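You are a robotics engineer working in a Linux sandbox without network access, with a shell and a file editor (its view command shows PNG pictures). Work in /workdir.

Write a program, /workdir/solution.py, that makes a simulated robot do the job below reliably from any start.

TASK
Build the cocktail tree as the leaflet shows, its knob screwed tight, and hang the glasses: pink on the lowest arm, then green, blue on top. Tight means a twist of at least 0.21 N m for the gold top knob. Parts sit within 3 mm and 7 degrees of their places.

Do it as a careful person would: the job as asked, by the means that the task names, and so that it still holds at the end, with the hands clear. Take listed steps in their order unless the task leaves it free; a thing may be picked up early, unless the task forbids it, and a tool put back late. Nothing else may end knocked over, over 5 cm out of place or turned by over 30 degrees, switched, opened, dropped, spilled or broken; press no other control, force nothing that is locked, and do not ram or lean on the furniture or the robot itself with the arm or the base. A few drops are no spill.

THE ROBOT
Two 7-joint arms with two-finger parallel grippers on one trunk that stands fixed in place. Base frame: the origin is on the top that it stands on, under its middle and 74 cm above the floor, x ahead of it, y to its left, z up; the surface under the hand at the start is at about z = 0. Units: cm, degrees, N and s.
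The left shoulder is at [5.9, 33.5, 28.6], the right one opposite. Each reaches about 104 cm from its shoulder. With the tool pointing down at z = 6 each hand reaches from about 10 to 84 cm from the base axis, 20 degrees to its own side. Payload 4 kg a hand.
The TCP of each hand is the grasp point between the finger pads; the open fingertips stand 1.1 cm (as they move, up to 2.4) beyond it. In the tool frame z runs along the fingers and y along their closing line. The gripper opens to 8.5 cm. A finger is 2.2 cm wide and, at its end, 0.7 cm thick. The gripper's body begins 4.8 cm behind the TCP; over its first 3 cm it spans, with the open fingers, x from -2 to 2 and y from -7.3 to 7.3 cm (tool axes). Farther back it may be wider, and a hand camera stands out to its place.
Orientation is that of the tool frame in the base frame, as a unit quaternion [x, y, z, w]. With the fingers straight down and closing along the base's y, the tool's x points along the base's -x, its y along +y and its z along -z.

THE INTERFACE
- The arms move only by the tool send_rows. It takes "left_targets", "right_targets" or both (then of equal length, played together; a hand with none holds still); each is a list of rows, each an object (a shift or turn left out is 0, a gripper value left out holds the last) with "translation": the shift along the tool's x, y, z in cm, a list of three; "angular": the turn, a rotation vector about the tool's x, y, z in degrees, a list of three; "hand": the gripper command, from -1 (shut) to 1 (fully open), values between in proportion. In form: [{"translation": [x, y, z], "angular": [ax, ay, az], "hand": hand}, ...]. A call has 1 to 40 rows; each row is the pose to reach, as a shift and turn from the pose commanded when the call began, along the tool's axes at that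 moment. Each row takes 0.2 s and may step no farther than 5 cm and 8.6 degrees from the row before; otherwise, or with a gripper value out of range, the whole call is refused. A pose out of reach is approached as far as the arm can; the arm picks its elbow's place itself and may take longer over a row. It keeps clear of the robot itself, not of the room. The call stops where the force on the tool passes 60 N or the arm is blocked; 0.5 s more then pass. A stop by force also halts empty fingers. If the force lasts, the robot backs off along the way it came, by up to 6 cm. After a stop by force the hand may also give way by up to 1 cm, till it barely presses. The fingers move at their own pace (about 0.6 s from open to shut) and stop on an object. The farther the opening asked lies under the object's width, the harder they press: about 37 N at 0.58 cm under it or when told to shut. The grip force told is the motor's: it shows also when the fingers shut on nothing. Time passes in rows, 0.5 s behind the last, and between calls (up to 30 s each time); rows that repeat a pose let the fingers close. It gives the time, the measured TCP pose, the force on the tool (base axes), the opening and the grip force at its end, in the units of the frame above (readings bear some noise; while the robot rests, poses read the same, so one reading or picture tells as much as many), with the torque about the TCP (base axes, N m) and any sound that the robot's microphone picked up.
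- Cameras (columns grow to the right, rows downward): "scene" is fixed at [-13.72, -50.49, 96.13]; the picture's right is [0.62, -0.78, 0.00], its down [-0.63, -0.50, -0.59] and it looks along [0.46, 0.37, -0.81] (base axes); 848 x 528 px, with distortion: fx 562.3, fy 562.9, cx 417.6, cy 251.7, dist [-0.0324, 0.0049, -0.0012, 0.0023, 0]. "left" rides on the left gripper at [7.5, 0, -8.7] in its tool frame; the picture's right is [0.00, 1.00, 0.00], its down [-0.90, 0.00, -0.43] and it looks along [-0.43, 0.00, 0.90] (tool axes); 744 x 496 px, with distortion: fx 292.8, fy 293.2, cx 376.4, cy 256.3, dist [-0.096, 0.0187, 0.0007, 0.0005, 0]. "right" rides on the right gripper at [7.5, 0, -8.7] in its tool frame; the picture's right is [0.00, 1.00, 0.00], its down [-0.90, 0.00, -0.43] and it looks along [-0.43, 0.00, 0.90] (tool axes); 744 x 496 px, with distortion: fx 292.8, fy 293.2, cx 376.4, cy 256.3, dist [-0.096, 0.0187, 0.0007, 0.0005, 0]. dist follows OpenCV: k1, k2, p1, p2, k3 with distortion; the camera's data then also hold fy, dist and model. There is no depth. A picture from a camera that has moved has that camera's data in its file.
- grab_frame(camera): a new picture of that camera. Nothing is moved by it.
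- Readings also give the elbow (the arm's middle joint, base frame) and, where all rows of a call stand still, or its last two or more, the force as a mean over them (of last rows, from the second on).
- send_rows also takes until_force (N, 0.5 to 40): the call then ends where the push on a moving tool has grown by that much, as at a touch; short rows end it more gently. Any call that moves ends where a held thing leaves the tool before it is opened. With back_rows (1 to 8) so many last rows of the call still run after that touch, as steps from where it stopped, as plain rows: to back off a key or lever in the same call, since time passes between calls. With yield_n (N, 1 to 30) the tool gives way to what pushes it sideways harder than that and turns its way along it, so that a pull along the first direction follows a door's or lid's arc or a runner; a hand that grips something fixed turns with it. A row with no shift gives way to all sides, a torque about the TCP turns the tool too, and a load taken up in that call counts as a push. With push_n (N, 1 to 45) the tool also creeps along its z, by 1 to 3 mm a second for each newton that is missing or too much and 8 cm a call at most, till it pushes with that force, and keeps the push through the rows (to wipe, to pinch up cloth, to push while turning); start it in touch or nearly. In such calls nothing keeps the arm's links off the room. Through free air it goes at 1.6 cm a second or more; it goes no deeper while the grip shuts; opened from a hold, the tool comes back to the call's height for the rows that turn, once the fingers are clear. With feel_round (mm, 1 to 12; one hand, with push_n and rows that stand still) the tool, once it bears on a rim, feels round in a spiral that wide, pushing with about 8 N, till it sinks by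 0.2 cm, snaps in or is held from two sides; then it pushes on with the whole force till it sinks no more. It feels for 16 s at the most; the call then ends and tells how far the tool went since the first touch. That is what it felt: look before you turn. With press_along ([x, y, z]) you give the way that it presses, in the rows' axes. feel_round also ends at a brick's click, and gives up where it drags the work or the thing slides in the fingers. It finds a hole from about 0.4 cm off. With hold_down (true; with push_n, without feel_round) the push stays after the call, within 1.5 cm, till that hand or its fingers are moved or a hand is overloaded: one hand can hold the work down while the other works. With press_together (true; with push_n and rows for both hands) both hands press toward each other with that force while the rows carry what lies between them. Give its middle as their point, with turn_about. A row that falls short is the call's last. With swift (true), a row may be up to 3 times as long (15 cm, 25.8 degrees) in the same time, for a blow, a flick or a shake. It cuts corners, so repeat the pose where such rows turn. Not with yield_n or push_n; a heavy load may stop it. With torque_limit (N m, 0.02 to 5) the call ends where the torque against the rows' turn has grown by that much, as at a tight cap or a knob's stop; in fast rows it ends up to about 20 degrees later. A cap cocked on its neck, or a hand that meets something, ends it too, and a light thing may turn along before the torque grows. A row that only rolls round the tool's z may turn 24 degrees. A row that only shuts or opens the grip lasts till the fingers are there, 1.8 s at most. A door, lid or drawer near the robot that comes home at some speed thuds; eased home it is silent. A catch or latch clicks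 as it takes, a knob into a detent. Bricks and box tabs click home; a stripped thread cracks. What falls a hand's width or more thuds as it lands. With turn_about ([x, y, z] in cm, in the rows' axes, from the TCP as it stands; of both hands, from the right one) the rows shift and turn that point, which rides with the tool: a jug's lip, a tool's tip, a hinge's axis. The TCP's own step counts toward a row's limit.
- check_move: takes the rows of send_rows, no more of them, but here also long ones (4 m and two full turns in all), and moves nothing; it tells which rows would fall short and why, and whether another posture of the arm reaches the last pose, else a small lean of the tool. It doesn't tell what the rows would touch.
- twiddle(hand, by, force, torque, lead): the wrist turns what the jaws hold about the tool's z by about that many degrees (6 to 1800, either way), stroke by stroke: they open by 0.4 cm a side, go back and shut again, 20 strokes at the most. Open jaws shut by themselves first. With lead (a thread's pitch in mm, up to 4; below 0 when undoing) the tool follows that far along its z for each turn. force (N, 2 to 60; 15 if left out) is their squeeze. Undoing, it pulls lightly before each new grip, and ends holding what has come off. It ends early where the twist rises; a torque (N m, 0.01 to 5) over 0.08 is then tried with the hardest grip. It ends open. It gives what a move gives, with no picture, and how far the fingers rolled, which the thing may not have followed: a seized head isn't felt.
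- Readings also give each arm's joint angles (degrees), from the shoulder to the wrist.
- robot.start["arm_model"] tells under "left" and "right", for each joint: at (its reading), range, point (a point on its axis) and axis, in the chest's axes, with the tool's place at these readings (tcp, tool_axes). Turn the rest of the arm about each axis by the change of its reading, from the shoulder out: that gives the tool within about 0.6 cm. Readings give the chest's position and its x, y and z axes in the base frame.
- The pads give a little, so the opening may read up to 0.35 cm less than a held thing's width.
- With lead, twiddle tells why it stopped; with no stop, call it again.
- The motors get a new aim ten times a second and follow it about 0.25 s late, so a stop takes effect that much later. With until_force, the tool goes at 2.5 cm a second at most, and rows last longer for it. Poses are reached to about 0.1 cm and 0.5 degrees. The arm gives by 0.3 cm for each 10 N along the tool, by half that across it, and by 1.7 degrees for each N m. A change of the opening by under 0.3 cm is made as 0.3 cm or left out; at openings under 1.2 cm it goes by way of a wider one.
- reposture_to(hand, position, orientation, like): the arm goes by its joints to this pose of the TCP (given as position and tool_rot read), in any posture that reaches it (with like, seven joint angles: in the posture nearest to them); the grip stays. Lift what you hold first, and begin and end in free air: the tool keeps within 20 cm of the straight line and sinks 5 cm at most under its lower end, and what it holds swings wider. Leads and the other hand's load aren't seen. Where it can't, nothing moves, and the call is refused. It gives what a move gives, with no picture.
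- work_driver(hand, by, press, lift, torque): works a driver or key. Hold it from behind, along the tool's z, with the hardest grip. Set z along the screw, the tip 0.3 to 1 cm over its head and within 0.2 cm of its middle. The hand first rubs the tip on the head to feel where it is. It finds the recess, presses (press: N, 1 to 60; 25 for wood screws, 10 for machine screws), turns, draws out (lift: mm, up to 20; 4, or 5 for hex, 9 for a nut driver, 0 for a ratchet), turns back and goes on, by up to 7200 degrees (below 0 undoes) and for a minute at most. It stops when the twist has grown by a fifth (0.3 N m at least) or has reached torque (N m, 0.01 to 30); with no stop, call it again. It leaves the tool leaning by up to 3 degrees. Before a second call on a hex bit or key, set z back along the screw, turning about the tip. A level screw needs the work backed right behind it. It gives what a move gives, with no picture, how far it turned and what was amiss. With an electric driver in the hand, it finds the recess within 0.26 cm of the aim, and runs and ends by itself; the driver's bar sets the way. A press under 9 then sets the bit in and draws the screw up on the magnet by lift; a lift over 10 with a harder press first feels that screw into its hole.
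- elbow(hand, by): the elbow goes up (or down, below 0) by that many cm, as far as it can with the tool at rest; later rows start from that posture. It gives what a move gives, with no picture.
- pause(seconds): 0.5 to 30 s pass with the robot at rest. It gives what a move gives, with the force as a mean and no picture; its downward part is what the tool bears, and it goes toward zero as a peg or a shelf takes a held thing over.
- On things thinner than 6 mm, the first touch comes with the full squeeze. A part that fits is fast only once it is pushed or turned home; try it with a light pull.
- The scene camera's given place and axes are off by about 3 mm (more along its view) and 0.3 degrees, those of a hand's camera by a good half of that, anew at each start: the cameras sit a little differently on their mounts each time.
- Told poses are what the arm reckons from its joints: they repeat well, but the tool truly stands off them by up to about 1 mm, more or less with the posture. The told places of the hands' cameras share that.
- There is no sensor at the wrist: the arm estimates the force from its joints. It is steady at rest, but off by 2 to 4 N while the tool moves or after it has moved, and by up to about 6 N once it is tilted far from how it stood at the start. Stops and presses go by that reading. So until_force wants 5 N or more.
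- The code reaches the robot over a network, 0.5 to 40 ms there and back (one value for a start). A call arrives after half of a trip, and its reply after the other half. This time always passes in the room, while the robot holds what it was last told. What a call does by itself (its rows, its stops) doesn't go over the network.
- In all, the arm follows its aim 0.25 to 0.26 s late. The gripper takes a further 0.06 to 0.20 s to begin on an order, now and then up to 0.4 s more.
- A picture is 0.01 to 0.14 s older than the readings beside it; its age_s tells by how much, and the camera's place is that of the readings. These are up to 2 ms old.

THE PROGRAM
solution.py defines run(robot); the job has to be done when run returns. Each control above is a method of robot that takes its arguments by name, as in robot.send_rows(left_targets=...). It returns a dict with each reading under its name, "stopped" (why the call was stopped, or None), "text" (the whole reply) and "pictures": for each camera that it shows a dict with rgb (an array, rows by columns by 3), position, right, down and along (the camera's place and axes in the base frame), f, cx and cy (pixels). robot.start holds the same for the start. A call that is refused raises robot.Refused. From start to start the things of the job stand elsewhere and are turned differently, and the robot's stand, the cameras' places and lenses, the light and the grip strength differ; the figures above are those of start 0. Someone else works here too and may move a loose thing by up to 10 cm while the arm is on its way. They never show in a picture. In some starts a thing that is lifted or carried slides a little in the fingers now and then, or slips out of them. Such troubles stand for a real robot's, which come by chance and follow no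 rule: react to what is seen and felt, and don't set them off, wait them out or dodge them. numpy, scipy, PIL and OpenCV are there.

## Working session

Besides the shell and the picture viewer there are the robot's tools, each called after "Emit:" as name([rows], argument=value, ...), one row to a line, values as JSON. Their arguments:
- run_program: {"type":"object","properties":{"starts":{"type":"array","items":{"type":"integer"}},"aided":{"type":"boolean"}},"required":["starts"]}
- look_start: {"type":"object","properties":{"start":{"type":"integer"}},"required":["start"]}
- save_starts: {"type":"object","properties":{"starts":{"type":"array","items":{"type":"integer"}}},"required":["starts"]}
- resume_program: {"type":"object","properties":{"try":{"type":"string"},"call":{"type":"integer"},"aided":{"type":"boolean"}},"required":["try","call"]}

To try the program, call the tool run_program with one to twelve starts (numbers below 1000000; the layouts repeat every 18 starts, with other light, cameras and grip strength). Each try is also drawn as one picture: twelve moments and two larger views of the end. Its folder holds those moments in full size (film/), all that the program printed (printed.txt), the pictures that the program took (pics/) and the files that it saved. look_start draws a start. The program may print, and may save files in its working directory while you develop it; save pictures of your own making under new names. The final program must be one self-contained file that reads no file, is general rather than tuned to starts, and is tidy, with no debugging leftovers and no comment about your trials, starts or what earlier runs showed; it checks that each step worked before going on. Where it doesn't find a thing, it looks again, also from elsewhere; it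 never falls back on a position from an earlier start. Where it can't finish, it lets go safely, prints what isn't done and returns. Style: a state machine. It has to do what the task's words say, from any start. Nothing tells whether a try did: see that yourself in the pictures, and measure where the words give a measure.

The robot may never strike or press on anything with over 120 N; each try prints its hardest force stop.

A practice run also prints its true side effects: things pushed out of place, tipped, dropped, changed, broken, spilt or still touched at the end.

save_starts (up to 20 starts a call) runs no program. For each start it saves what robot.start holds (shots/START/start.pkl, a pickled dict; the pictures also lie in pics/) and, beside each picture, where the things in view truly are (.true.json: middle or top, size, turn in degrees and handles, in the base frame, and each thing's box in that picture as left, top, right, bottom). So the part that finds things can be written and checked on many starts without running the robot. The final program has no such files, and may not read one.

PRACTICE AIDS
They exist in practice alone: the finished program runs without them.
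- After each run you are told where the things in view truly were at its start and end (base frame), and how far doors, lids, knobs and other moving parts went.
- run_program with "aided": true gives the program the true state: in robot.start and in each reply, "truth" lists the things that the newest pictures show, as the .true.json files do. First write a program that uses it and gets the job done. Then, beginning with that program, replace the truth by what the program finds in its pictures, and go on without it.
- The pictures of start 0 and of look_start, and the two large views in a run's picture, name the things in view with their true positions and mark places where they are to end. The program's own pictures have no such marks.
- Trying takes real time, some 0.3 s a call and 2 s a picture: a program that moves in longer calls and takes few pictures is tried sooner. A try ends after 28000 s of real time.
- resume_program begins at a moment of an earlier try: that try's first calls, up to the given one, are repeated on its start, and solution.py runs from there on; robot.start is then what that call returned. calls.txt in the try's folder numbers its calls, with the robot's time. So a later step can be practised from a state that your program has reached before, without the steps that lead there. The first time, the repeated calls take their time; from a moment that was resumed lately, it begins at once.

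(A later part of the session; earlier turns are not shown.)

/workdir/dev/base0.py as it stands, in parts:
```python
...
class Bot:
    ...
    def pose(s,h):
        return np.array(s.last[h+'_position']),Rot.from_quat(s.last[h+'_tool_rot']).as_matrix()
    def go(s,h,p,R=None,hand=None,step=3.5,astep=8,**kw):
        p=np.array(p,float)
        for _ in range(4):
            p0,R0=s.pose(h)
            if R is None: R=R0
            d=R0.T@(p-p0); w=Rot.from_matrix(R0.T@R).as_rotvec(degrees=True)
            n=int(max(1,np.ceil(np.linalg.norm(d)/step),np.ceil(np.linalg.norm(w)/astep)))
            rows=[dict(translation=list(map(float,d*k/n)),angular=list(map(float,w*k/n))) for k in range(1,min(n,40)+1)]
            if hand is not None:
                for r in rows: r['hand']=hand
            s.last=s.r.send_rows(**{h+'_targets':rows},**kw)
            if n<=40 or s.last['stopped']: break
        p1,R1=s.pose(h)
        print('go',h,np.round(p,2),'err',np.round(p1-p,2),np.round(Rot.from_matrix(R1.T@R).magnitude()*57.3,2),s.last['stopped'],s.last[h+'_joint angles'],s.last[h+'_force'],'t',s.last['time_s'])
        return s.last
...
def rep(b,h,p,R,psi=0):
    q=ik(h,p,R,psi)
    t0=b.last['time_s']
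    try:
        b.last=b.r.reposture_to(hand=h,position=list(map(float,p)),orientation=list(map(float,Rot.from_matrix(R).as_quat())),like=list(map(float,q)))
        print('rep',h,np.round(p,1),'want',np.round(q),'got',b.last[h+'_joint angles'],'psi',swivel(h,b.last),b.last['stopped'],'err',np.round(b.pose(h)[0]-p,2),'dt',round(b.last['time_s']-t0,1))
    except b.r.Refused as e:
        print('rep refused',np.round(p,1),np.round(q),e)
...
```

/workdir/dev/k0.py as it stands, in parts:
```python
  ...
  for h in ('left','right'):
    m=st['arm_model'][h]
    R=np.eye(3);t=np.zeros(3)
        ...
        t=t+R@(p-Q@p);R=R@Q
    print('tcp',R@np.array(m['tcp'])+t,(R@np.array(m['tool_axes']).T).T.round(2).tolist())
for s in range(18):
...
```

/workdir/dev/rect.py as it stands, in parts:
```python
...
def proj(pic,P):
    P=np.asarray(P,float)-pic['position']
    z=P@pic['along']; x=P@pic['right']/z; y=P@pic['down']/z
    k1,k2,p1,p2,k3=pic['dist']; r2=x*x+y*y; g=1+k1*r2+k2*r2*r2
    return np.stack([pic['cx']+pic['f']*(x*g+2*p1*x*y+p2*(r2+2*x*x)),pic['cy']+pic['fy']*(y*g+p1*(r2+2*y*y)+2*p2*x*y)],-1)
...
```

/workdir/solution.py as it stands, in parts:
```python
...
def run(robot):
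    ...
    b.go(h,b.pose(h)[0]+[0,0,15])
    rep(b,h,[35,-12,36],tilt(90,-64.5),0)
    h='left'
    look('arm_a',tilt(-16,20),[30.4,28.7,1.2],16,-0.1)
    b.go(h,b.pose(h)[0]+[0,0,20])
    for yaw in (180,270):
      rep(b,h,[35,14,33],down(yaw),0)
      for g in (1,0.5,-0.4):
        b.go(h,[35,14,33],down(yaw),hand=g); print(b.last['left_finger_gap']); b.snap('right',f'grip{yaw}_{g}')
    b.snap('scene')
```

View /workdir/pics/a.png

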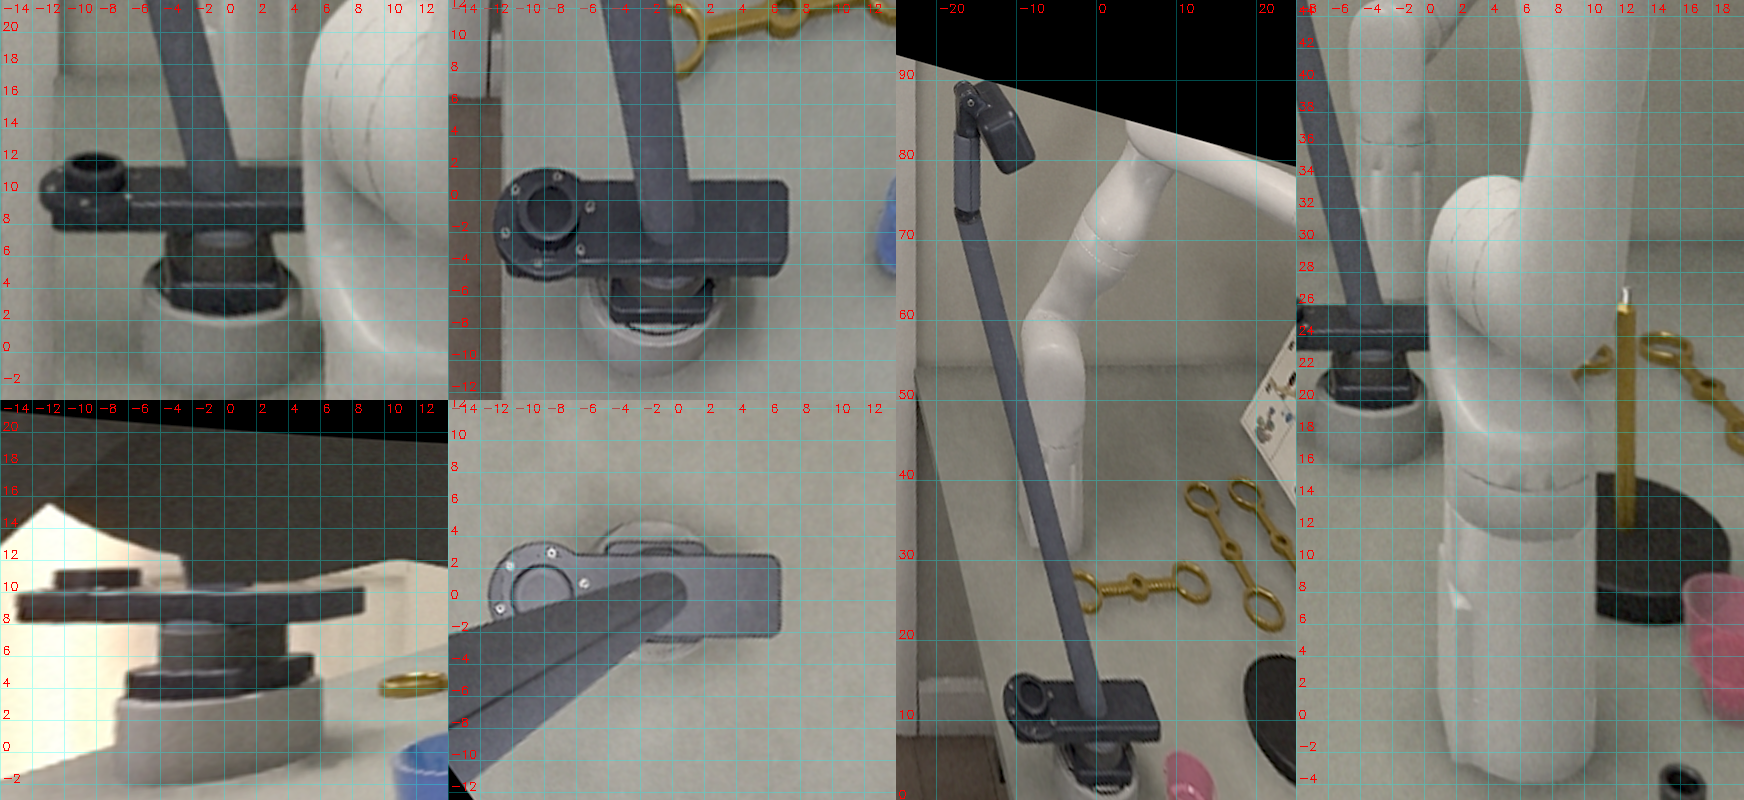

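View /workdir/pics/b.png

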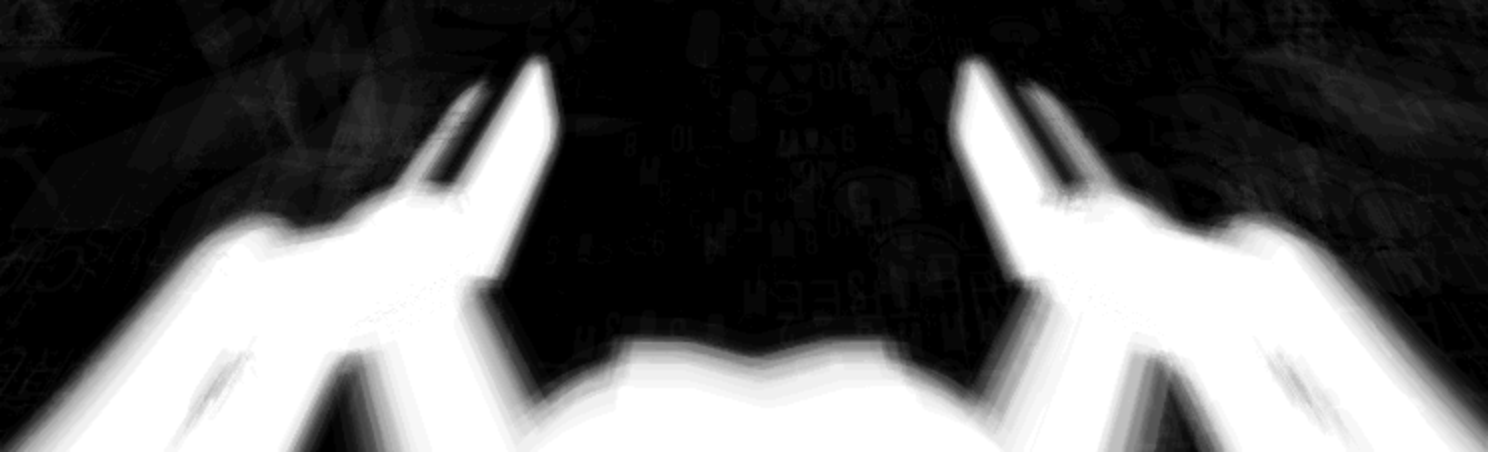

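```bash
cd /workdir; mkdir -p src; cat > src/10_model.py <<'E'
"""Builds the cocktail tree: spacer, arm, spacer, arm, spacer, arm, knob, then the glasses.

Lengths are in cm and angles in degrees. A pose is a 4 x 4 matrix in the base frame. A part's own
frame has its origin in the middle of its underside, z up, and x along a tree arm.
"""
from dataclasses import dataclass, field

import cv2
import numpy as np
from scipy import ndimage
from scipy.spatial.transform import Rotation

# ---------------------------------------------------------------- the kit

BASE_RADIUS, BASE_TOP = 7.5, 2.2
POST_RADIUS, POST_SHOULDER, STUD_FOOT, STUD_TOP, STUD_RADIUS = 0.808, 18.6, 19.3, 20.7, 0.4
SPACER_RADIUS, SPACER_HEIGHT = 1.25, 4.5
ARM_HEIGHT, BAR_HALF_WIDTH, HUB_RADIUS = 1.2, 0.57, 1.57
RING_DISTANCE, RING_RADIUS, RING_BORE = 8.5, 2.65, 2.2
KNOB_RADIUS, KNOB_HEIGHT = 1.6, 4.3
GLASS_RADIUS, GLASS_HEIGHT, GLASS_SHOULDER = 2.9, 6.6, 2.2
LEVEL_HEIGHT, LEVEL_TURN = SPACER_HEIGHT + ARM_HEIGHT, 60.0
LEAFLET_WIDTH, LEAFLET_DEPTH, LEAFLET_HEIGHT = 42.0, 19.3, 26.5
COLOURS = ("pink", "green", "blue")
KIT = {"spacer": 3, "arm": 3, "knob": 1, "pink": 2, "green": 2, "blue": 2}
HANDS = ("left", "right")
FULL_OPENING = 8.52
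UP = np.array([0.0, 0.0, 1.0])


@dataclass(frozen=True)
class Shape:
    """How a kind of part is held, and the room that it takes."""
    radius: float
    height: float
    width: float        # between the pads
    opening: float      # of the fingers, before and after the hold
    grip_point: tuple   # in the part's frame
    pad_depth: float    # from the fingertips back to the grip point
    tilts: tuple        # of the tool about its closing line; below 0 the camera is the low side
    balls: tuple        # (x, y, z, radius) that cover the part


GLASS = Shape(GLASS_RADIUS, GLASS_HEIGHT, 5.75, 8.0, (0, 0, 6.1), 1.4, (-30, -15, -45, 0, 20),
              ((0, 0, 1.5, 2.1), (0, 0, 3.8, 2.7))
              + tuple((1.8 * np.cos(a), 1.8 * np.sin(a), 5.7, 1.3) for a in np.arange(8) * np.pi / 4))
SHAPES = {
    "spacer": Shape(SPACER_RADIUS, SPACER_HEIGHT, 2.5, 4.6, (0, 0, 2.8), 1.2, (-45, -55, -25, 0),
                    ((0, 0, 1.0, 1.45), (0, 0, 2.25, 1.3), (0, 0, 3.5, 1.45))),
    "arm": Shape(RING_DISTANCE + RING_RADIUS, ARM_HEIGHT, 1.14, 3.4, (4.0, 0, 0.75), 0.3, (-20, -32, -8, 10),
                 tuple((x, 0, 0.6, 0.9) for x in np.arange(-6, 6.1, 1.5))
                 + tuple((end * RING_DISTANCE + 2 * np.cos(a), 2 * np.sin(a), 0.6, 0.8)
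                         for end in (-1, 1) for a in np.arange(8) * np.pi / 4)),
    "knob": Shape(KNOB_RADIUS, KNOB_HEIGHT, 3.2, 5.4, (0, 0, 2.7), 1.2, (0, -20, -35, 20),
                  ((0, 0, 1.1, 1.5), (0, 0, 2.7, 1.8))),
    "pink": GLASS, "green": GLASS, "blue": GLASS,
}


# ---------------------------------------------------------------- poses

def unit(v):
    v = np.asarray(v, float)
    return v / np.maximum(np.linalg.norm(v, axis=-1, keepdims=True), 1e-9)


def make_pose(position=(0, 0, 0), turn=(0, 0, 0)):
    """A pose from a position and a rotation vector or matrix."""
    pose = np.eye(4)
    turn = np.asarray(turn, float)
    pose[:3, :3] = turn if turn.ndim == 2 else Rotation.from_rotvec(turn, degrees=True).as_matrix()
    pose[:3, 3] = position
    return pose


def upright(position, yaw=0.0):
    return make_pose(position, (0, 0, yaw))


def shifted(pose, by):
    pose = np.array(pose)
    pose[..., :3, 3] += by
    return pose


def carry(pose, points):
    """Points given in a pose's frame, in the frame outside it; poses may be stacked."""
    return np.asarray(points, float) @ np.swapaxes(pose[..., :3, :3], -1, -2) + pose[..., None, :3, 3]


def turn_of(pose):
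    return Rotation.from_matrix(pose[..., :3, :3]).as_rotvec(degrees=True)


def yaw_of(pose):
    return np.degrees(np.arctan2(pose[1, 0], pose[0, 0]))


def lean_of(pose):
    return np.degrees(np.arccos(np.clip(pose[2, 2], -1, 1)))


def heading(yaw):
    return np.array([np.cos(np.radians(yaw)), np.sin(np.radians(yaw)), 0.0])


def wrap(angle, period=360.0):
    return (angle + period / 2) % period - period / 2


def tool_pose(position, camera_side, tilt):
    """The tool pointing down, its camera toward the yaw camera_side, then tilted."""
    down = upright(position, camera_side) @ make_pose(turn=(180, 0, 0))
    return down @ make_pose(turn=(0, tilt, 0))


# ---------------------------------------------------------------- the robot's build

def fingertip(opening):
    """How far the fingertips stand beyond the TCP: they swing forward as they shut."""
    return min(2.4, np.sqrt(5.715 ** 2 - (opening / 2 - 0.5) ** 2) - 3.2)


def hand_balls(opening):
    """Balls (x, y, z, radius) in the tool frame that cover the gripper, its camera and the wrist."""
    tip, half = fingertip(opening), opening / 2
    knuckle = np.array([half + 2.1, tip - 5.0])
    crank = np.array([6.2, -6.6 - 0.2 * opening])
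    quarter = [(0.65, half + 0.4, tip - 0.45, 0.45)]
    quarter += [(0.4, half + 0.75, tip - back, 0.75) for back in (1.4, 2.5, 3.6)]
    quarter += [(0.8, *(knuckle + share * (crank - knuckle)), 1.1) for share in (0, 0.5, 1)]
    quarter += [(0.8, half + 0.6, tip - 4.8, 1.0), (0.8, half / 2 + 1.2, tip / 2 - 6.2, 1.1)]
    balls = [(sx * x, sy * y, z, r) for x, y, z, r in quarter for sx in (-1, 1) for sy in (-1, 1)]
    balls += [(0, y, -6.7, 2.0) for y in (-1.2, 1.2)] + [(0, y, -8.6, 2.1) for y in (-2.4, 2.4)]
    balls += [(0, 0, z, 4.0) for z in (-11.7, -14.5, -17.5, -21)]
    balls += [(-4.2, y, z, 1.5) for y in (-0.8, 0.8) for z in (-8.9, -11)]
    balls += [(8.1, 0, -9.7, 2.1), (5.3, 0, -11, 1.2)] + [(5.6, y, -15, 2.5) for y in (-2.8, 0, 2.8)]
    return np.array(balls)


def place_balls(pose, balls):
    balls = np.asarray(balls, float)
    centres = carry(pose, balls[:, :3])
    return np.concatenate([centres, np.broadcast_to(balls[:, 3:], centres.shape[:-1] + (1,))], -1)


def joint_turns(axis, angles):
    """Stacked rotation matrices about one axis."""
    return Rotation.from_rotvec(np.outer(angles, axis), degrees=True).as_matrix()


class Kinematics:
    """One arm's joints, from the model that the robot tells."""
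    # (from, to, share of the way, radius) between shoulder 0, elbow 1, wrist 2 and TCP 3
    LINK_BALLS = np.array([(0, 1, 0.3, 6.5), (0, 1, 0.47, 6.3), (0, 1, 0.65, 6.0), (0, 1, 0.82, 6.5),
                           (0, 1, 1.0, 7.0), (1, 2, 0.22, 6.3), (1, 2, 0.44, 5.4), (1, 2, 0.64, 5.0),
                           (1, 2, 0.82, 5.4), (1, 2, 1.0, 6.0), (2, 3, 0.18, 5.0)])

    def __init__(self, start, hand):
        model = start["arm_model"][hand]
        back = make_pose(start["chest position"], np.array(start["chest axes"]).T)
        self.axes, self.points = [], []
        for axis, point, angle in zip(unit(model["axis"]), np.array(model["point"]), model["at"]):
            self.axes.append(back[:3, :3] @ axis)
            self.points.append(carry(back, [point])[0])
            back = back @ make_pose(point, -angle * axis) @ make_pose(-point)
        self.tool = back @ make_pose(model["tcp"], Rotation.from_matrix(np.array(model["tool_axes"]).T).as_matrix())
        self.low, self.high = np.array(model["range"]).T
        self.signs = np.sign([axis[1 if joint % 2 else 2] for joint, axis in enumerate(self.axes)])
        self.shoulder = np.array([*self.points[0][:2], self.points[1][2]])
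        self.lengths = np.diff([self.points[1][2], self.points[3][2], self.points[5][2], self.tool[2, 3]])

    def forward(self, joints):
        """Tool poses, joint points and joint axes for stacked joint angles."""
        joints = np.atleast_2d(joints)
        frame = np.tile(np.eye(4), (len(joints), 1, 1))
        points, axes = [], []
        for axis, point, angles in zip(self.axes, self.points, joints.T):
            points.append(frame[:, :3, :3] @ point + frame[:, :3, 3])
            axes.append(frame[:, :3, :3] @ axis)
            step = np.tile(np.eye(4), (len(joints), 1, 1))
            step[:, :3, :3] = joint_turns(axis, angles)
            step[:, :3, 3] = point - step[:, :3, :3] @ point
            frame = frame @ step
        return frame @ self.tool, np.stack(points, 1), np.stack(axes, 1)

    def link_balls(self, joints):
        """Balls that cover the upper arm and the forearm, and the tool poses."""
        tools, points, _ = self.forward(joints)
        corners = np.concatenate([points[:, [1, 3, 5]], tools[:, None, :3, 3]], 1)
        first, second = (corners[:, self.LINK_BALLS[:, k].astype(int)] for k in (0, 1))
        centres = first + self.LINK_BALLS[:, 2:3] * (second - first)
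        radii = np.broadcast_to(self.LINK_BALLS[:, 3:], centres.shape[:-1] + (1,))
        return np.concatenate([centres, radii], -1), tools

    def follow(self, joints, poses, rounds=3):
        """The joint angles that reach the poses by the least change, and whether they do."""
        joints = np.array(joints, float)
        for left in range(rounds, -1, -1):
            tools, points, axes = self.forward(joints)
            miss = np.hstack([(poses[:, :3, 3] - tools[:, :3, 3]) / 30,
                              np.radians(turn_of(poses[:, :3, :3] @ np.swapaxes(tools[:, :3, :3], 1, 2)))])
            if not left:
                return joints, np.linalg.norm(miss, axis=1) < 0.004
            rates = np.concatenate([np.cross(axes, tools[:, None, :3, 3] - points) / 30, axes], 2)
            square = np.swapaxes(rates, 1, 2) @ rates + 1e-4 * np.eye(6)
            joints += np.degrees(rates @ np.linalg.solve(square, miss[..., None]))[..., 0]

    def room(self, joints):
        """Degrees left to the nearest end of a joint's range."""
        return np.minimum(joints - self.low, self.high - joints).min(-1)

    def postures(self, poses, swivels=(0, -22, 22, -48, 48)):
        """Joint angles for tool poses: (index of the pose, elbow swivel from straight up, angles)."""
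        upper, fore, hand = self.lengths
        index = np.repeat(np.arange(len(poses)), len(swivels))
        swivel = np.tile(np.array(swivels, float), len(poses))
        span = poses[index, :3, 3] - hand * poses[index, :3, 2] - self.shoulder
        length = np.linalg.norm(span, axis=1)
        near = (length < upper + fore - 1.0) & (length > 24.5)
        if not near.any():
            return index[near], swivel[near], np.zeros((0, 7))
        index, swivel, span, length = index[near], swivel[near], span[near], length[near, None]
        along = span / length
        rise = unit(UP - along * along[:, 2:])
        foot = (upper ** 2 - fore ** 2 + length ** 2) / (2 * length)
        angle = np.radians(swivel)[:, None]
        elbow = foot * along + np.sqrt(upper ** 2 - foot ** 2) * (np.cos(angle) * rise + np.sin(angle) * np.cross(rise, along))

        def aim(frame, direction, side):
            x, y, z = np.einsum("nji,nj->in", frame, unit(direction))
            swing, bend = np.degrees([np.arctan2(side * y, side * x), side * np.arccos(np.clip(z, -1, 1))])
            return [swing, bend], frame @ joint_turns(UP, swing) @ joint_turns((0, 1, 0), bend)

        found = []
        for shoulder_side in (1, -1):
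            first, frame = aim(np.tile(np.eye(3), (len(index), 1, 1)), elbow, shoulder_side)
            second, frame = aim(frame, span - elbow, 1)
            for wrist_side in (1, -1):
                third, last = aim(frame, poses[index, :3, 2], wrist_side)
                roll = np.swapaxes(last, 1, 2) @ poses[index, :3, :3] @ self.tool[:3, :3].T
                found.append(np.stack(first + second + third + [np.degrees(np.arctan2(roll[:, 1, 0], roll[:, 0, 0]))], 1))
        joints = np.vstack(found) * self.signs
        index, swivel = np.tile(index, 4), np.tile(swivel, 4)
        keep = (self.room(joints) > 0) & (np.abs(joints[:, 2]) < 110) & (np.abs(joints[:, 4]) < 125)
        if not keep.any():
            return index[keep], swivel[keep], joints[keep]
        joints, reached = self.follow(joints[keep], poses[index[keep]])
        return index[keep][reached], swivel[keep][reached], joints[reached]


E
cat > src/20_plan.py <<'E'
# ---------------------------------------------------------------- what is in the way

@dataclass(eq=False)
class Thing:
    """A part of the kit, or the tree's base."""
    kind: str
    pose: np.ndarray

    def solids(self, margin):
        """Upright rounded slabs that cover it: (x0, y0, x1, y1, radius, bottom, top, margin)."""
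        def slab(first, second, radius, bottom, top):
            (x0, y0, z0), (x1, y1, z1) = carry(self.pose, [first, second])
            return x0, y0, x1, y1, radius, min(z0, z1) + bottom, max(z0, z1) + top, margin

        def disc(x, radius, bottom, top):
            return slab((x, 0, 0), (x, 0, 0), radius, bottom, top)

        if self.kind == "base":
            return [disc(0, BASE_RADIUS, 0, BASE_TOP), disc(0, POST_RADIUS, 0, STUD_TOP)]
        shape = SHAPES[self.kind]
        if self.kind == "arm":
            return [slab((-6, 0, 0), (6, 0, 0), BAR_HALF_WIDTH, 0, ARM_HEIGHT), disc(0, HUB_RADIUS, 0, ARM_HEIGHT),
                    disc(-RING_DISTANCE, RING_RADIUS, 0, ARM_HEIGHT), disc(RING_DISTANCE, RING_RADIUS, 0, ARM_HEIGHT)]
        if lean_of(self.pose) > 30:
            return [slab((0, 0, 0.5), (0, 0, shape.height - 0.5), shape.radius, -shape.radius, shape.radius)]
        return [disc(0, shape.radius, 0, shape.height)]


@dataclass
class Room:
    """The walls behind and to the left of the table, and the leaflets' poses (middle of the front edge)."""
    back: float
    side: float
    leaflets: list = field(default_factory=list)

    def leaflet_faces(self):
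        """For each leaflet the planes (outward normal, offset) of the wedge that it fills."""
        slope = unit([-LEAFLET_HEIGHT, 0, LEAFLET_DEPTH - 1.5])
        faces = np.array([(*slope, 0), (0, 1, 0, LEAFLET_WIDTH / 2), (0, -1, 0, LEAFLET_WIDTH / 2),
                          (0, 0, 1, LEAFLET_HEIGHT), (1, 0, 0, LEAFLET_DEPTH), (-1, 0, 0, 0)])
        normals = [faces[:, :3] @ pose[:3, :3].T for pose in self.leaflets]
        return [(n, faces[:, 3] + n @ pose[:3, 3]) for n, pose in zip(normals, self.leaflets)]


MAST_SOLIDS = [(-0.3, 0, -0.3, 0, 5.4, 0, 5.8, 0.8), (-10, 0, 5.2, 0, 3.3, 8.0, 11.5, 0.8), (0, 0, 0, 0, 3.6, 0, 9, 0.8)]
MAST_BALLS = ([(-0.5 - 0.254 * (z - 10), 0, z, 3.0) for z in range(12, 90, 4)]
              + [(-12, y, 83, 7.5) for y in (-4, 4)])


class Obstacles:
    """All that a moving arm must keep clear of. Slack is the distance less the margin due to a thing."""
    TABLE_MARGIN, WALL_MARGIN, ROBOT_MARGIN = 0.1, 1.2, 1.5

    def __init__(self, room, solids, balls):
        self.room = room
        self.solids = np.array(solids, np.float32)
        self.balls = np.array(balls, np.float32)
        self.faces = room.leaflet_faces()

    def slack(self, balls):
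        """For stacked sets of balls, the slack to each obstacle."""
        balls = balls.astype(np.float32)
        centres, radii = balls[..., :3], balls[..., 3]
        x, y, z = np.moveaxis(centres, -1, 0)
        columns = [z - self.TABLE_MARGIN, self.room.back - x - self.WALL_MARGIN, self.room.side - y - self.WALL_MARGIN]
        columns += [(centres @ normals.T - offsets).max(-1) - self.WALL_MARGIN for normals, offsets in self.faces]
        for x0, y0, x1, y1, radius, bottom, top, margin in self.solids:
            dx, dy = x - x0, y - y0
            if x0 != x1 or y0 != y1:
                share = np.clip((dx * (x1 - x0) + dy * (y1 - y0)) / ((x1 - x0) ** 2 + (y1 - y0) ** 2), 0, 1)
                dx, dy = dx - share * (x1 - x0), dy - share * (y1 - y0)
            beside, above = np.hypot(dx, dy) - radius, np.maximum(bottom - z, z - top)
            outside = np.hypot(np.maximum(beside, 0), np.maximum(above, 0))
            columns.append(outside + np.minimum(np.maximum(beside, above), 0) - margin)
        columns.append(ball_gaps(centres, self.balls) - self.ROBOT_MARGIN)
        return np.stack([(column - radii).min(-1) for column in columns], -1)


def ball_gaps(points, balls):
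    """The distance from each point to the nearest ball's surface; both may be stacked."""
    centres = balls[..., :3]
    squares = ((points ** 2).sum(-1)[..., None] - 2 * points @ np.swapaxes(centres, -1, -2)
               + (centres ** 2).sum(-1)[..., None, :])
    return (np.sqrt(np.maximum(squares, 0)) - balls[..., None, :, 3]).min(-1)


def crowding(slack):
    """A cost that grows as things get near, and is infinite where a margin is broken."""
    return np.where(slack.min(-1) > 0, np.exp(-np.clip(slack, 0, 30) / 1.2).sum(-1), np.inf)


# ---------------------------------------------------------------- planning

@dataclass
class Approach:
    """A way to a tool pose: by the joints to its first waypoint, then in straight lines."""
    hand: str
    index: int          # of the goal among those offered
    waypoints: list     # tool poses; the last is the goal
    joints: np.ndarray  # at the first waypoint
    cost: float


class Planner:
    """Plans the moves of one arm among obstacles, with an optional load (balls in the tool frame)."""
    TRANSIT_SLACK, LINK_ALLOWANCE, JOINT_ROOM = 2.2, 1.2, 6.0

    def __init__(self, hand, kinematics, obstacles, openings, load=None):
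        self.hand, self.kinematics, self.obstacles = hand, kinematics, obstacles
        self.balls = np.unique(np.vstack([hand_balls(opening) for opening in openings]), axis=0)
        if load is not None:
            self.balls = np.vstack([self.balls, load])

    def hand_slack(self, tools):
        return self.obstacles.slack(place_balls(tools, self.balls))

    def link_slack(self, joints):
        """The slack of the links to the obstacles, and of the hand to its own upper arm."""
        links, tools = self.kinematics.link_balls(joints)
        hand = place_balls(tools, self.balls[self.balls[:, 3] > 0.7])
        own = (ball_gaps(hand[..., :3], links[:, :5]) - hand[..., 3]).min(-1, keepdims=True)
        return np.hstack([self.obstacles.slack(links[:, 1:]) - self.LINK_ALLOWANCE, own - 1.0]), tools

    def slack(self, joints):
        links, tools = self.link_slack(joints)
        return np.minimum(links.min(1), self.hand_slack(tools).min(1))

    def approaches(self, goals, offsets, costs, now):
        """The feasible approaches to the goals, best first.

        offsets[i] lists the waypoints of goal i as shifts from it, beginning nearest to the goal.
        """
        goals, offsets = np.array(goals), np.array(offsets, float)
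        corners = np.concatenate([np.zeros((len(goals), 1, 3)), offsets], 1)
        steps = [corners[:, 0]]
        for first, second in zip(np.swapaxes(corners, 0, 1), np.swapaxes(corners, 0, 1)[1:]):
            count = int(np.ceil(np.linalg.norm(second - first, axis=1).max() / 1.6))
            steps += [first + (second - first) * k / count for k in range(1, count + 1)]
        steps = np.stack(steps, 1)

        alive, least = np.arange(len(goals)), None
        for step in range(steps.shape[1]):
            slack = self.hand_slack(shifted(goals[alive], steps[alive, step]))
            least = slack if least is None else np.minimum(least, slack)
            free = least.min(1) > 0
            alive, least, slack = alive[free], least[free], slack[free]
            if not len(alive):
                return []
        hand_cost = np.asarray(costs, float)[alive] + crowding(least) + 1.5 * np.clip(3 - slack.min(1), 0, 3)

        which, swivel, joints = self.kinematics.postures(goals[alive])
        index, cost = alive[which], hand_cost[which] + np.abs(swivel) / 45
        worst = np.zeros(len(index))
        for step in sorted({*range(0, steps.shape[1], 3), steps.shape[1] - 1}):
            if not len(index):
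                return []
            joints, reached = self.kinematics.follow(joints, shifted(goals[index], steps[index, step]))
            room = np.minimum(self.kinematics.room(joints), joints[:, 3] - 16)
            strain = crowding(self.link_slack(joints)[0]) + np.clip(20 - room, 0, 20) / 10
            worst = np.maximum(worst, np.where(reached & (room > self.JOINT_ROOM), strain, np.inf))
            index, cost, joints, worst = (a[np.isfinite(worst)] for a in (index, cost, joints, worst))
        cost = cost + worst + np.abs(joints - now).max(1, initial=0) / 150
        return [Approach(self.hand, index[k], [shifted(goals[index[k]], s) for s in corners[index[k], ::-1]],
                         joints[k], cost[k]) for k in np.argsort(cost)[:40]]

    def transit(self, start, goal, random):
        """Joint waypoints from start to goal through free air, or None."""
        ends = np.array([start, goal])
        spare = np.minimum(self.slack(ends) - 0.15, self.TRANSIT_SLACK)

        def free(first, second):
            joints = np.linspace(first, second, int(np.abs(second - first).max() / 2.5) + 2)
            away = np.abs(joints[:, None] - ends).max(2)
            needed = np.minimum((spare + away / 15).min(1), self.TRANSIT_SLACK)
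            return all((self.slack(joints[k::4]) >= needed[k::4]).all() for k in range(min(4, len(joints))))

        path = [ends[0], ends[1]] if free(*ends) else self._search(ends, free, random)
        if path is None:
            return None
        short = [path[0]]
        while len(path) > 1:
            far = next((k for k in range(len(path) - 1, 1, -1) if free(path[0], path[k])), 1)
            path = path[far:]
            short += self._split(short[-1], path[0])
        return short[1:]

    def _search(self, ends, free, random):
        """Grows a tree of free moves from each end until the two meet."""
        trees = [[[ends[0]]], [[ends[1]]]]
        for attempt in range(260):
            sample = ends[0] + random.uniform(0, 1, 7) * (ends[1] - ends[0])
            sample += (0.4 + attempt / 130) * random.normal((0, -12, 0, -15, 0, 0, 0), (18, 14, 15, 18, 18, 20, 20))
            sample = np.clip(sample, self.kinematics.low + 8, self.kinematics.high - 8)
            joined = []
            for tree in trees:
                nearest = min(tree, key=lambda path: np.abs(path[-1] - sample) @ (3, 3, 2, 2, 1, 1, 0.4))
                for share in (1, 0.35):
                    point = nearest[-1] + share * (sample - nearest[-1])
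                    if free(nearest[-1], point):
                        tree.append(nearest + [point])
                        joined += [tree[-1]] if share == 1 else []
                        break
            if len(joined) == 2:
                return joined[0] + joined[1][-2::-1]
        return None

    def _split(self, first, second):
        """Cuts a joint move into pieces over which the tool neither strays nor sinks much."""
        track = self.kinematics.forward(np.linspace(first, second, 15))[0][:, :3, 3]
        stray = np.linalg.norm(track - np.linspace(track[0], track[-1], 15), axis=1).max()
        if stray < 14 and track[:, 2].min() > track[[0, -1], 2].min() - 3:
            return [second]
        middle = (first + second) / 2
        return self._split(first, middle) + self._split(middle, second)


E
cat > src/30_motion.py <<'E'
# ---------------------------------------------------------------- moving

class Trouble(Exception):
    """A step did not work out."""


class Body:
    """The robot's two arms: readings, the pose last commanded, and the basic moves."""

    def __init__(self, robot):
        self.robot, self.reading = robot, robot.start
        self.kinematics = {hand: Kinematics(robot.start, hand) for hand in HANDS}
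        self.commanded = {hand: self.tool(hand) for hand in HANDS}

    def tool(self, hand):
        turn = Rotation.from_quat(self.reading[hand + "_tool_rot"]).as_matrix()
        return make_pose(self.reading[hand + "_position"], turn)

    def joints(self, hand):
        return np.array(self.reading[hand + "_joint angles"], float)

    def opening(self, hand):
        return float(np.clip(self.reading[hand + "_finger_gap"], 0, FULL_OPENING))

    def balls(self, hand):
        """Balls that cover an arm and its hand as they stand."""
        links = self.kinematics[hand].link_balls(self.joints(hand))[0][0]
        return np.vstack([links, place_balls(self.tool(hand), hand_balls(self.opening(hand)))])

    def columns(self):
        """The arms' fixed columns and shoulders, as solids."""
        solids = []
        for x, y, z in (k.shoulder for k in self.kinematics.values()):
            solids += [(x, y, x, y, 4.9, 0, z, 1.0), (x, y, x, y, 6.8, z - 11, z + 6.5, 1.0)]
        return solids

    def call(self, control, hand, target=None, **arguments):
        """Runs a control and returns why it stopped early, if it did."""
        try:
            self.reading = getattr(self.robot, control)(**arguments)
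        except self.robot.Refused as refusal:
            raise Trouble(f"{control} was refused: {refusal}") from refusal
        stopped = self.reading["stopped"]
        there = target is not None and np.linalg.norm(target[:3, 3] - self.tool(hand)[:3, 3]) < 0.5
        self.commanded[hand] = target if there and not stopped else self.tool(hand)
        return stopped

    def line(self, hand, target, pace=2.5, **options):
        """Moves the tool in a straight line, pace cm a row; returns why it stopped early, if it did."""
        step = np.linalg.inv(self.commanded[hand]) @ target
        shift, turn = step[:3, 3], turn_of(step)
        count = int(np.ceil(max(min(np.linalg.norm(shift) / pace, 40), np.linalg.norm(turn) / 6, 1)))
        rows = [{"translation": (shift * k / count).tolist(), "angular": (turn * k / count).tolist()}
                for k in range(1, count + 1)]
        stopped = self.call("send_rows", hand, target, **{hand + "_targets": rows}, **options)
        if not stopped and np.linalg.norm(target[:3, 3] - self.tool(hand)[:3, 3]) > 1.0:
            return "the move fell short"
        return stopped

    def settle(self, hand, target):
        """Takes out what the last move has left between the tool and its target."""
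        for _ in range(2):
            miss = np.linalg.inv(self.tool(hand)) @ target
            if np.linalg.norm(miss[:3, 3]) < 0.06 and np.linalg.norm(turn_of(miss)) < 0.4:
                return
            self.line(hand, self.commanded[hand] @ miss)

    def fingers(self, hand, opening):
        row = {"hand": float(np.clip(2 * opening / FULL_OPENING - 1, -1, 1))}
        return self.call("send_rows", hand, self.commanded[hand], **{hand + "_targets": [row] * 3})

    def reposture(self, hand, joints, target=None):
        """Goes by the joints to a posture; returns why it stopped early, if it did."""
        if target is None:
            target = self.kinematics[hand].forward(joints)[0][0]
        return self.call("reposture_to", hand, target, **{
            "position": target[:3, 3].tolist(), "like": np.asarray(joints).tolist(),
            "orientation": Rotation.from_matrix(target[:3, :3]).as_quat().tolist()})


E
python3 - <<'E'
import re
s=open('/workdir/src/30_motion.py').read()
s=s.replace('''    def call(self, control, hand, target=None, **arguments):
        """Runs a control and returns why it stopped early, if it did."""''','''    def call(self, control, hand, target, arguments):
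        """Runs a control that should leave the hand at target; returns why it stopped early, if it did."""''')
s=s.replace('''self.call("send_rows", hand, target, **{hand + "_targets": rows}, **options)''','''self.call("send_rows", hand, target, {hand + "_targets": rows, **options})''')
s=s.replace('''self.commanded[hand], **{hand + "_targets": [row] * 3})''','''self.commanded[hand], {hand + "_targets": [row] * 3})''')
s=s.replace('''target, **{
            "position"''','''target, {
            "hand": hand, "position"''')
open('/workdir/src/30_motion.py','w').write(s)
E
```

```text
(no output)
```

```bash
cd /workdir; python3 - <<'E'
s=open('/workdir/src/20_plan.py').read()
s=s.replace('''    def __init__(self, room, solids, balls):
        self.room = room
        self.solids = np.array(solids, np.float32)
        self.balls = np.array(balls, np.float32)
        self.faces = room.leaflet_faces()
''','''    def __init__(self, room, supports, solids, balls):
        """The table and the supports are what a load may rest on."""
        self.room = room
        self.solids = np.array(supports + solids, np.float32)
        self.balls = np.array(balls, np.float32)
        self.faces = room.leaflet_faces()
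        self.bearing = [0] + [3 + len(self.faces) + k for k in range(len(supports))]
''')
s=s.replace('''        self.hand, self.kinematics, self.obstacles = hand, kinematics, obstacles
        self.balls = np.unique(np.vstack([hand_balls(opening) for opening in openings]), axis=0)
        if load is not None:
            self.balls = np.vstack([self.balls, load])

    def hand_slack(self, tools):
        return self.obstacles.slack(place_balls(tools, self.balls))
''','''        self.hand, self.kinematics, self.obstacles, self.load = hand, kinematics, obstacles, load
        self.balls = np.unique(np.vstack([hand_balls(opening) for opening in openings]), axis=0)

    def hand_slack(self, tools, may_rest=False):
        slack = self.obstacles.slack(place_balls(tools, self.balls))
        if self.load is None:
            return slack
        load_slack = self.obstacles.slack(place_balls(tools, self.load))
        if may_rest:
            load_slack[:, self.obstacles.bearing] = np.inf
        return np.minimum(slack, load_slack)
''')
s=s.replace('''        hand = place_balls(tools, self.balls[self.balls[:, 3] > 0.7])
''','''        coarse = self.balls[self.balls[:, 3] > 0.7]
        hand = place_balls(tools, coarse if self.load is None else np.vstack([coarse, self.load]))
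''')
s=s.replace("slack = self.hand_slack(shifted(goals[alive], steps[alive, step]))","slack = self.hand_slack(shifted(goals[alive], steps[alive, step]), may_rest=True)")
open('/workdir/src/20_plan.py','w').write(s)
E
cat > src/35_bench.py <<'E'
# ---------------------------------------------------------------- what is where, and how to get at it

PARKED = np.array([0, -4, 0, 30, 0, 100, 0])


def other(hand):
    return HANDS[1 - HANDS.index(hand)]


def grip_on(shape, side, tilt):
    """The tool's pose in a part's frame when it holds the part from that side, with that tilt."""
    at_point = upright((0, 0, 0), side) @ tool_pose(shape.grip_point, 0, tilt)
    return at_point @ make_pose((0, 0, shape.pad_depth - fingertip(shape.width)))


def above_ground(tool, shape, ground=0.0):
    """The tool pose, raised if need be so that the fingertips stay off what the part lies on."""
    corners = carry(tool, [(x, 0, fingertip(shape.width)) for x in (-1.1, 1.1)])
    return shifted(tool, UP * max(0.0, ground + 0.25 - corners[:, 2].min()))


@dataclass
class Pick:
    thing: Thing
    approach: Approach
    to_tree: bool       # whether this grip also serves to put the part in its place


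class Bench:
    """The room, the tree so far and the loose parts."""

    def __init__(self, body):
        self.body = body
        self.room = None
        self.base = None
        self.first_yaw = 0.0    # of the lowest arm, from the base's own yaw
        self.fitted = []        # Things, posed in the base's frame
        self.loose = []

    def tree(self, fitted=None):
        fitted = self.fitted if fitted is None else fitted
        return [self.base] + [Thing(part.kind, self.base.pose @ part.pose) for part in fitted]

    def sequence(self):
        """The leaflet's steps: each part with its place in the base's frame."""
        steps = []
        for level in range(3):
            height = BASE_TOP + level * LEVEL_HEIGHT
            steps.append(Thing("spacer", upright((0, 0, height))))
            steps.append(Thing("arm", upright((0, 0, height + SPACER_HEIGHT), self.first_yaw + level * LEVEL_TURN)))
        steps.append(Thing("knob", upright((0, 0, STUD_FOOT))))
        for colour, arm in zip(COLOURS, steps[1:6:2]):
            steps += [Thing(colour, arm.pose @ upright((end * RING_DISTANCE, 0, ARM_HEIGHT - GLASS_SHOULDER)))
                      for end in (1, -1)]
        return steps

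    def parked_joints(self, hand):
        return PARKED * self.body.kinematics[hand].signs

    def obstacles(self, hand, without=None, bearing=lambda thing: False, fitted=None, other_parked=True):
        tree = self.tree(fitted) if self.base else []
        supports = [s for thing in tree if bearing(thing) for s in thing.solids(0.15)]
        solids = [s for thing in tree if not bearing(thing) for s in thing.solids(0.3)]
        solids += [s for thing in self.loose if thing is not without for s in thing.solids(0.6)]
        if other_parked:
            links, tools = self.body.kinematics[other(hand)].link_balls(self.parked_joints(other(hand)))
            arm = np.vstack([links[0], place_balls(tools[0], [(0, 0, -3, 8.5), (2, 0, -13, 9)])])
        else:
            arm = self.body.balls(other(hand))
        return Obstacles(self.room, supports, solids + MAST_SOLIDS + self.body.columns(), np.vstack([MAST_BALLS, arm]))

    def planner(self, hand, obstacles, kind=None, hold=None):
        """A planner for the bare hand, or for one that has a part at the pose hold in its frame."""
        kinematics = self.body.kinematics[hand]
        if kind is None:
            return Planner(hand, kinematics, obstacles, [self.body.opening(hand)])
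        shape = SHAPES[kind]
        return Planner(hand, kinematics, obstacles, [shape.width, shape.opening], place_balls(hold, shape.balls))

    def ways_to_place(self, hand, hold, step, fitted=None):
        """Approaches that bring a held part to its place on the tree."""
        place = self.base.pose @ step.pose
        if step.kind in COLOURS:
            rises = [(2.5, 6, 9), (2.5, 8, 15)]
            def bearing(thing):
                return thing.kind == "arm" and abs(thing.pose[2, 3] - place[2, 3]) < 2
        else:
            rises = [STUD_TOP - place[2, 3] + np.array([0.5, 2, 4.5])]
            def bearing(thing):
                return True
        yaws = range(0, 360, 180 if step.kind == "arm" else 15)
        goals = [place @ upright((0, 0, 0), yaw) @ np.linalg.inv(hold) for yaw in yaws for _ in rises]
        offsets = [np.outer(rise, UP) for _ in yaws for rise in rises]
        planner = self.planner(hand, self.obstacles(hand, bearing=bearing, fitted=fitted), step.kind, hold)
        return planner.approaches(goals, offsets, np.zeros(len(goals)), self.body.joints(hand))

    def ways_to_set_down(self, hand, kind, hold):
        """Approaches that stand a held part on a free spot of the table, where it is easy to take."""
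        shape, obstacles = SHAPES[kind], self.obstacles(hand)
        spots = np.array([(x, y, 0) for x in np.arange(16, self.room.back - 12, 3) for y in np.arange(-27, 28, 3.0)])
        spots = spots + (0, self.base.pose[1, 3] * 0.6, 0)
        probes = np.hstack([spots + 4 * UP, np.zeros((len(spots), 1))])[:, None]
        space = obstacles.slack(probes)[:, 1:].min(1) - shape.radius
        reach = np.max([np.abs(np.linalg.norm((spots - k.shoulder)[:, :2], axis=1) - 46)
                        for k in self.body.kinematics.values()], 0)
        costs = np.clip(reach - 15, 0, None) / 4 + np.clip(11 - space, 0, None) / 1.5
        best = np.argsort(costs)[:5]
        yaws = range(0, 360, 30)
        goals = [upright(spots[k], yaw) @ np.linalg.inv(hold) for k in best for yaw in yaws]
        offsets = [np.outer((2.5, 6, 11), UP)] * len(goals)
        return self.planner(hand, obstacles, kind, hold).approaches(
            goals, offsets, np.repeat(costs[best], len(yaws)), self.body.joints(hand))

    def ways_to_take(self, hand, thing, tilt):
        """Approaches that take a loose part: from straight above, or in from the side under an overhang."""
        shape = SHAPES[thing.kind]
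        rest = [thing.pose]
        if thing.kind == "spacer" and lean_of(thing.pose) > 30:
            rest.append(thing.pose @ make_pose((0, 0, shape.height), (180, 0, 0)))
        goals, offsets, costs = [], [], []
        for pose in rest:
            for side in range(0, 360, 180 if thing.kind == "arm" else 15):
                tool = pose @ grip_on(shape, side, tilt)
                if abs(tool[2, 1]) > 0.1 or tool[2, 2] > -0.3:
                    continue
                out = unit(tool[:3, 0] * (1, 1, 0))
                goals += [above_ground(tool, shape)] * 3
                offsets += [np.outer((3.5, 7, 11), UP), np.outer((3.5, 9, 19), UP),
                            [1.5 * UP, 3.5 * UP + 7 * out, 12 * UP + 9 * out]]
                costs += [0, 0.7, 1.5]
        if not goals:
            return []
        hold = np.linalg.inv(grip_on(shape, 0, tilt))
        planner = self.planner(hand, self.obstacles(hand, without=thing), thing.kind, hold)
        return planner.approaches(goals, offsets, costs, self.body.joints(hand))

    def placing_costs(self, step, fitted=None):
        """For each hand and tilt of the grip, what it costs to put a part in this place."""
        shape, costs = SHAPES[step.kind], {}
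        for hand in HANDS:
            for rank, tilt in enumerate(shape.tilts):
                hold = np.linalg.inv(above_ground(grip_on(shape, 0, tilt), shape))
                ways = [] if step.kind == "knob" and tilt else self.ways_to_place(hand, hold, step, fitted)
                costs[hand, tilt] = 0.5 * rank + (ways[0].cost if ways else np.inf)
        return costs

    def picks(self, step):
        """The ways to take a part for this step, best first; else those that only get it out of its corner."""
        placing = self.placing_costs(step)
        for to_tree in (True, False):
            ranked = []
            for (hand, tilt), cost in placing.items():
                if np.isfinite(cost) != to_tree:
                    continue
                for thing in (t for t in self.loose if t.kind == step.kind):
                    ranked += [(way.cost + (cost if to_tree else 0), Pick(thing, way, to_tree))
                               for way in self.ways_to_take(hand, thing, tilt)[:3]]
            if ranked:
                return [pick for _, pick in sorted(ranked, key=lambda entry: entry[0])]
        return []

    def choose_first_yaw(self):
        """Turns the design by sixths of a turn so that its arms and glasses have most room."""
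        def strain(yaw):
            self.first_yaw = yaw
            steps = self.sequence()
            return sum(min(40, *self.placing_costs(step, steps[:k]).values())
                       for k, step in enumerate(steps) if step.kind not in ("spacer", "knob"))
        self.first_yaw = min((0.0, 60.0, 120.0), key=strain)


E
cat > dev/truth.py <<'E'
import json,pickle,numpy as np
KIND={'tree base':'base','short black spacer':'spacer','gold tree arm':'arm','gold top knob':'knob','pink tasting glass':'pink','green tasting glass':'green','blue tasting glass':'blue','leaflet':'leaflet'}
def layout(s):
    T={}
    import glob
    for d in glob.glob('/workdir/shots/*'):
      if int(d.split('/')[-1])%18==s%18:
        for c in ['scene','left','right']:
            for t in json.load(open(f'{d}/pics/000_{c}.true.json'))['things']:
                T[(t['name'],tuple(t['centre']))]=t
    return [(KIND[t['name']],t['centre'][0],t['centre'][1],t['yaw']) for t in T.values()]
E
cat > dev/plantest.py <<'E'
import sys,time,pickle,glob
sys.path.insert(0,'/workdir/dev')
from truth import *
exec(''.join(open(f).read() for f in sorted(glob.glob('/workdir/src/[123]*.py'))))
np.set_printoptions(precision=1,suppress=True,linewidth=160)
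class Fake: pass
for s in map(int,sys.argv[1:]):
    r=Fake(); r.start=dict(pickle.load(open(f'/workdir/shots/{s}/start.pkl','rb')))
    body=Body(r); b=Bench(body); L=layout(s)
    lf=[t for t in L if t[0]=='leaflet']; lf.sort(key=lambda t:-t[2])
    x,y=lf[0][1:3]
    if s==1: x,y=53.5,80
    back=64 if x<55 else 70
    b.room=Room(back,y+31,[upright((x-9.65,y,0)),upright((back-20.5,y+33-141,0))])
    for k,x,y,a in L:
        if k=='base': b.base=Thing(k,upright((x,y,0),a))
        elif k!='leaflet': b.loose.append(Thing(k,upright((x,y,0),a)))
    t=time.time(); b.choose_first_yaw(); out=[f'{s}: yaw {b.first_yaw} {time.time()-t:.0f}s']
    rnd=np.random.default_rng(0); t=time.time(); q={h:b.parked_joints(h) for h in HANDS}
    for st in b.sequence():
        if not any(t_.kind==st.kind for t_ in b.loose): out.append(st.kind+':none'); b.fitted.append(st); continue
        P=b.picks(st)
        if not P: out.append(st.kind+':FAIL'); b.fitted.append(st); continue
        p=P[0]; a=p.approach; h=a.hand; sh=SHAPES[st.kind]
        if np.abs(q[other(h)]-b.parked_joints(other(h))).max()>1:
            if Planner(other(h),body.kinematics[other(h)],b.obstacles(other(h)),[8.5]).transit(q[other(h)],b.parked_joints(other(h)),rnd) is None: out.append('NOPARK')
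            q[other(h)]=b.parked_joints(other(h))
        tr=Planner(h,body.kinematics[h],b.obstacles(h),[sh.opening]).transit(q[h],a.joints,rnd)
        hold=np.linalg.inv(a.waypoints[-1])@p.thing.pose
        b.loose.remove(p.thing); body.reading[h+'_joint angles']=a.joints
        W=b.ways_to_place(h,hold,st) if p.to_tree else b.ways_to_set_down(h,st.kind,hold)
        tr2=b.planner(h,b.obstacles(h),st.kind,hold).transit(a.joints,W[0].joints,rnd) if W else None
        if W: q[h]=W[0].joints; body.reading[h+'_joint angles']=q[h]
        out.append(f"{st.kind[:2]}{'' if p.to_tree else '-RELAY'} {h[0]} t{180-lean_of(a.waypoints[-1]):.0f} c{a.cost:.0f}/{W[0].cost if W else 99:.0f} n{len(tr) if tr else 'X'}{len(tr2) if tr2 else 'X'}")
        b.fitted.append(st)
    print(' | '.join(out),f'{time.time()-t:.0f}s',flush=True)
E
time python3 dev/plantest.py 0 10
```

```text
0: yaw 120.0 17s | sp r t45 c2/2 nXX | ar r t32 c2/1 n2X | sp r t45 c1/2 nX2 | ar l t20 c2/1 n21 | sp r t45 c4/2 n21 | ar r t20 c3/1 nXX | kn r t0 c4/2 n22 | pi l t15 c0/3 nXX | pi r t30 c1/2 n21 | gr r t30 c1/2 n11 | gr r t15 c1/2 n11 | bl l t30 c0/1 n22 | bl l t30 c1/1 n23 45s
10: yaw 0.0 14s | sp l t45 c2/2 nX2 | NOPARK | ar r t20 c2/2 n21 | sp r t45 c1/2 n11 | ar r t20 c2/5 nXX | sp r t45 c2/2 n12 | ar r t20 c2/1 n21 | kn r t0 c1/2 n11 | pi r t30 c1/2 n21 | pi-RELAY r t45 c2/1 n12 | gr r t30 c1/1 n21 | gr r t30 c1/9 n22 | bl r t30 c1/1 n11 | bl r t30 c1/1 n21 28s
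real	1m44.814s
user	1m44.149s
sys	0m0.732s
```

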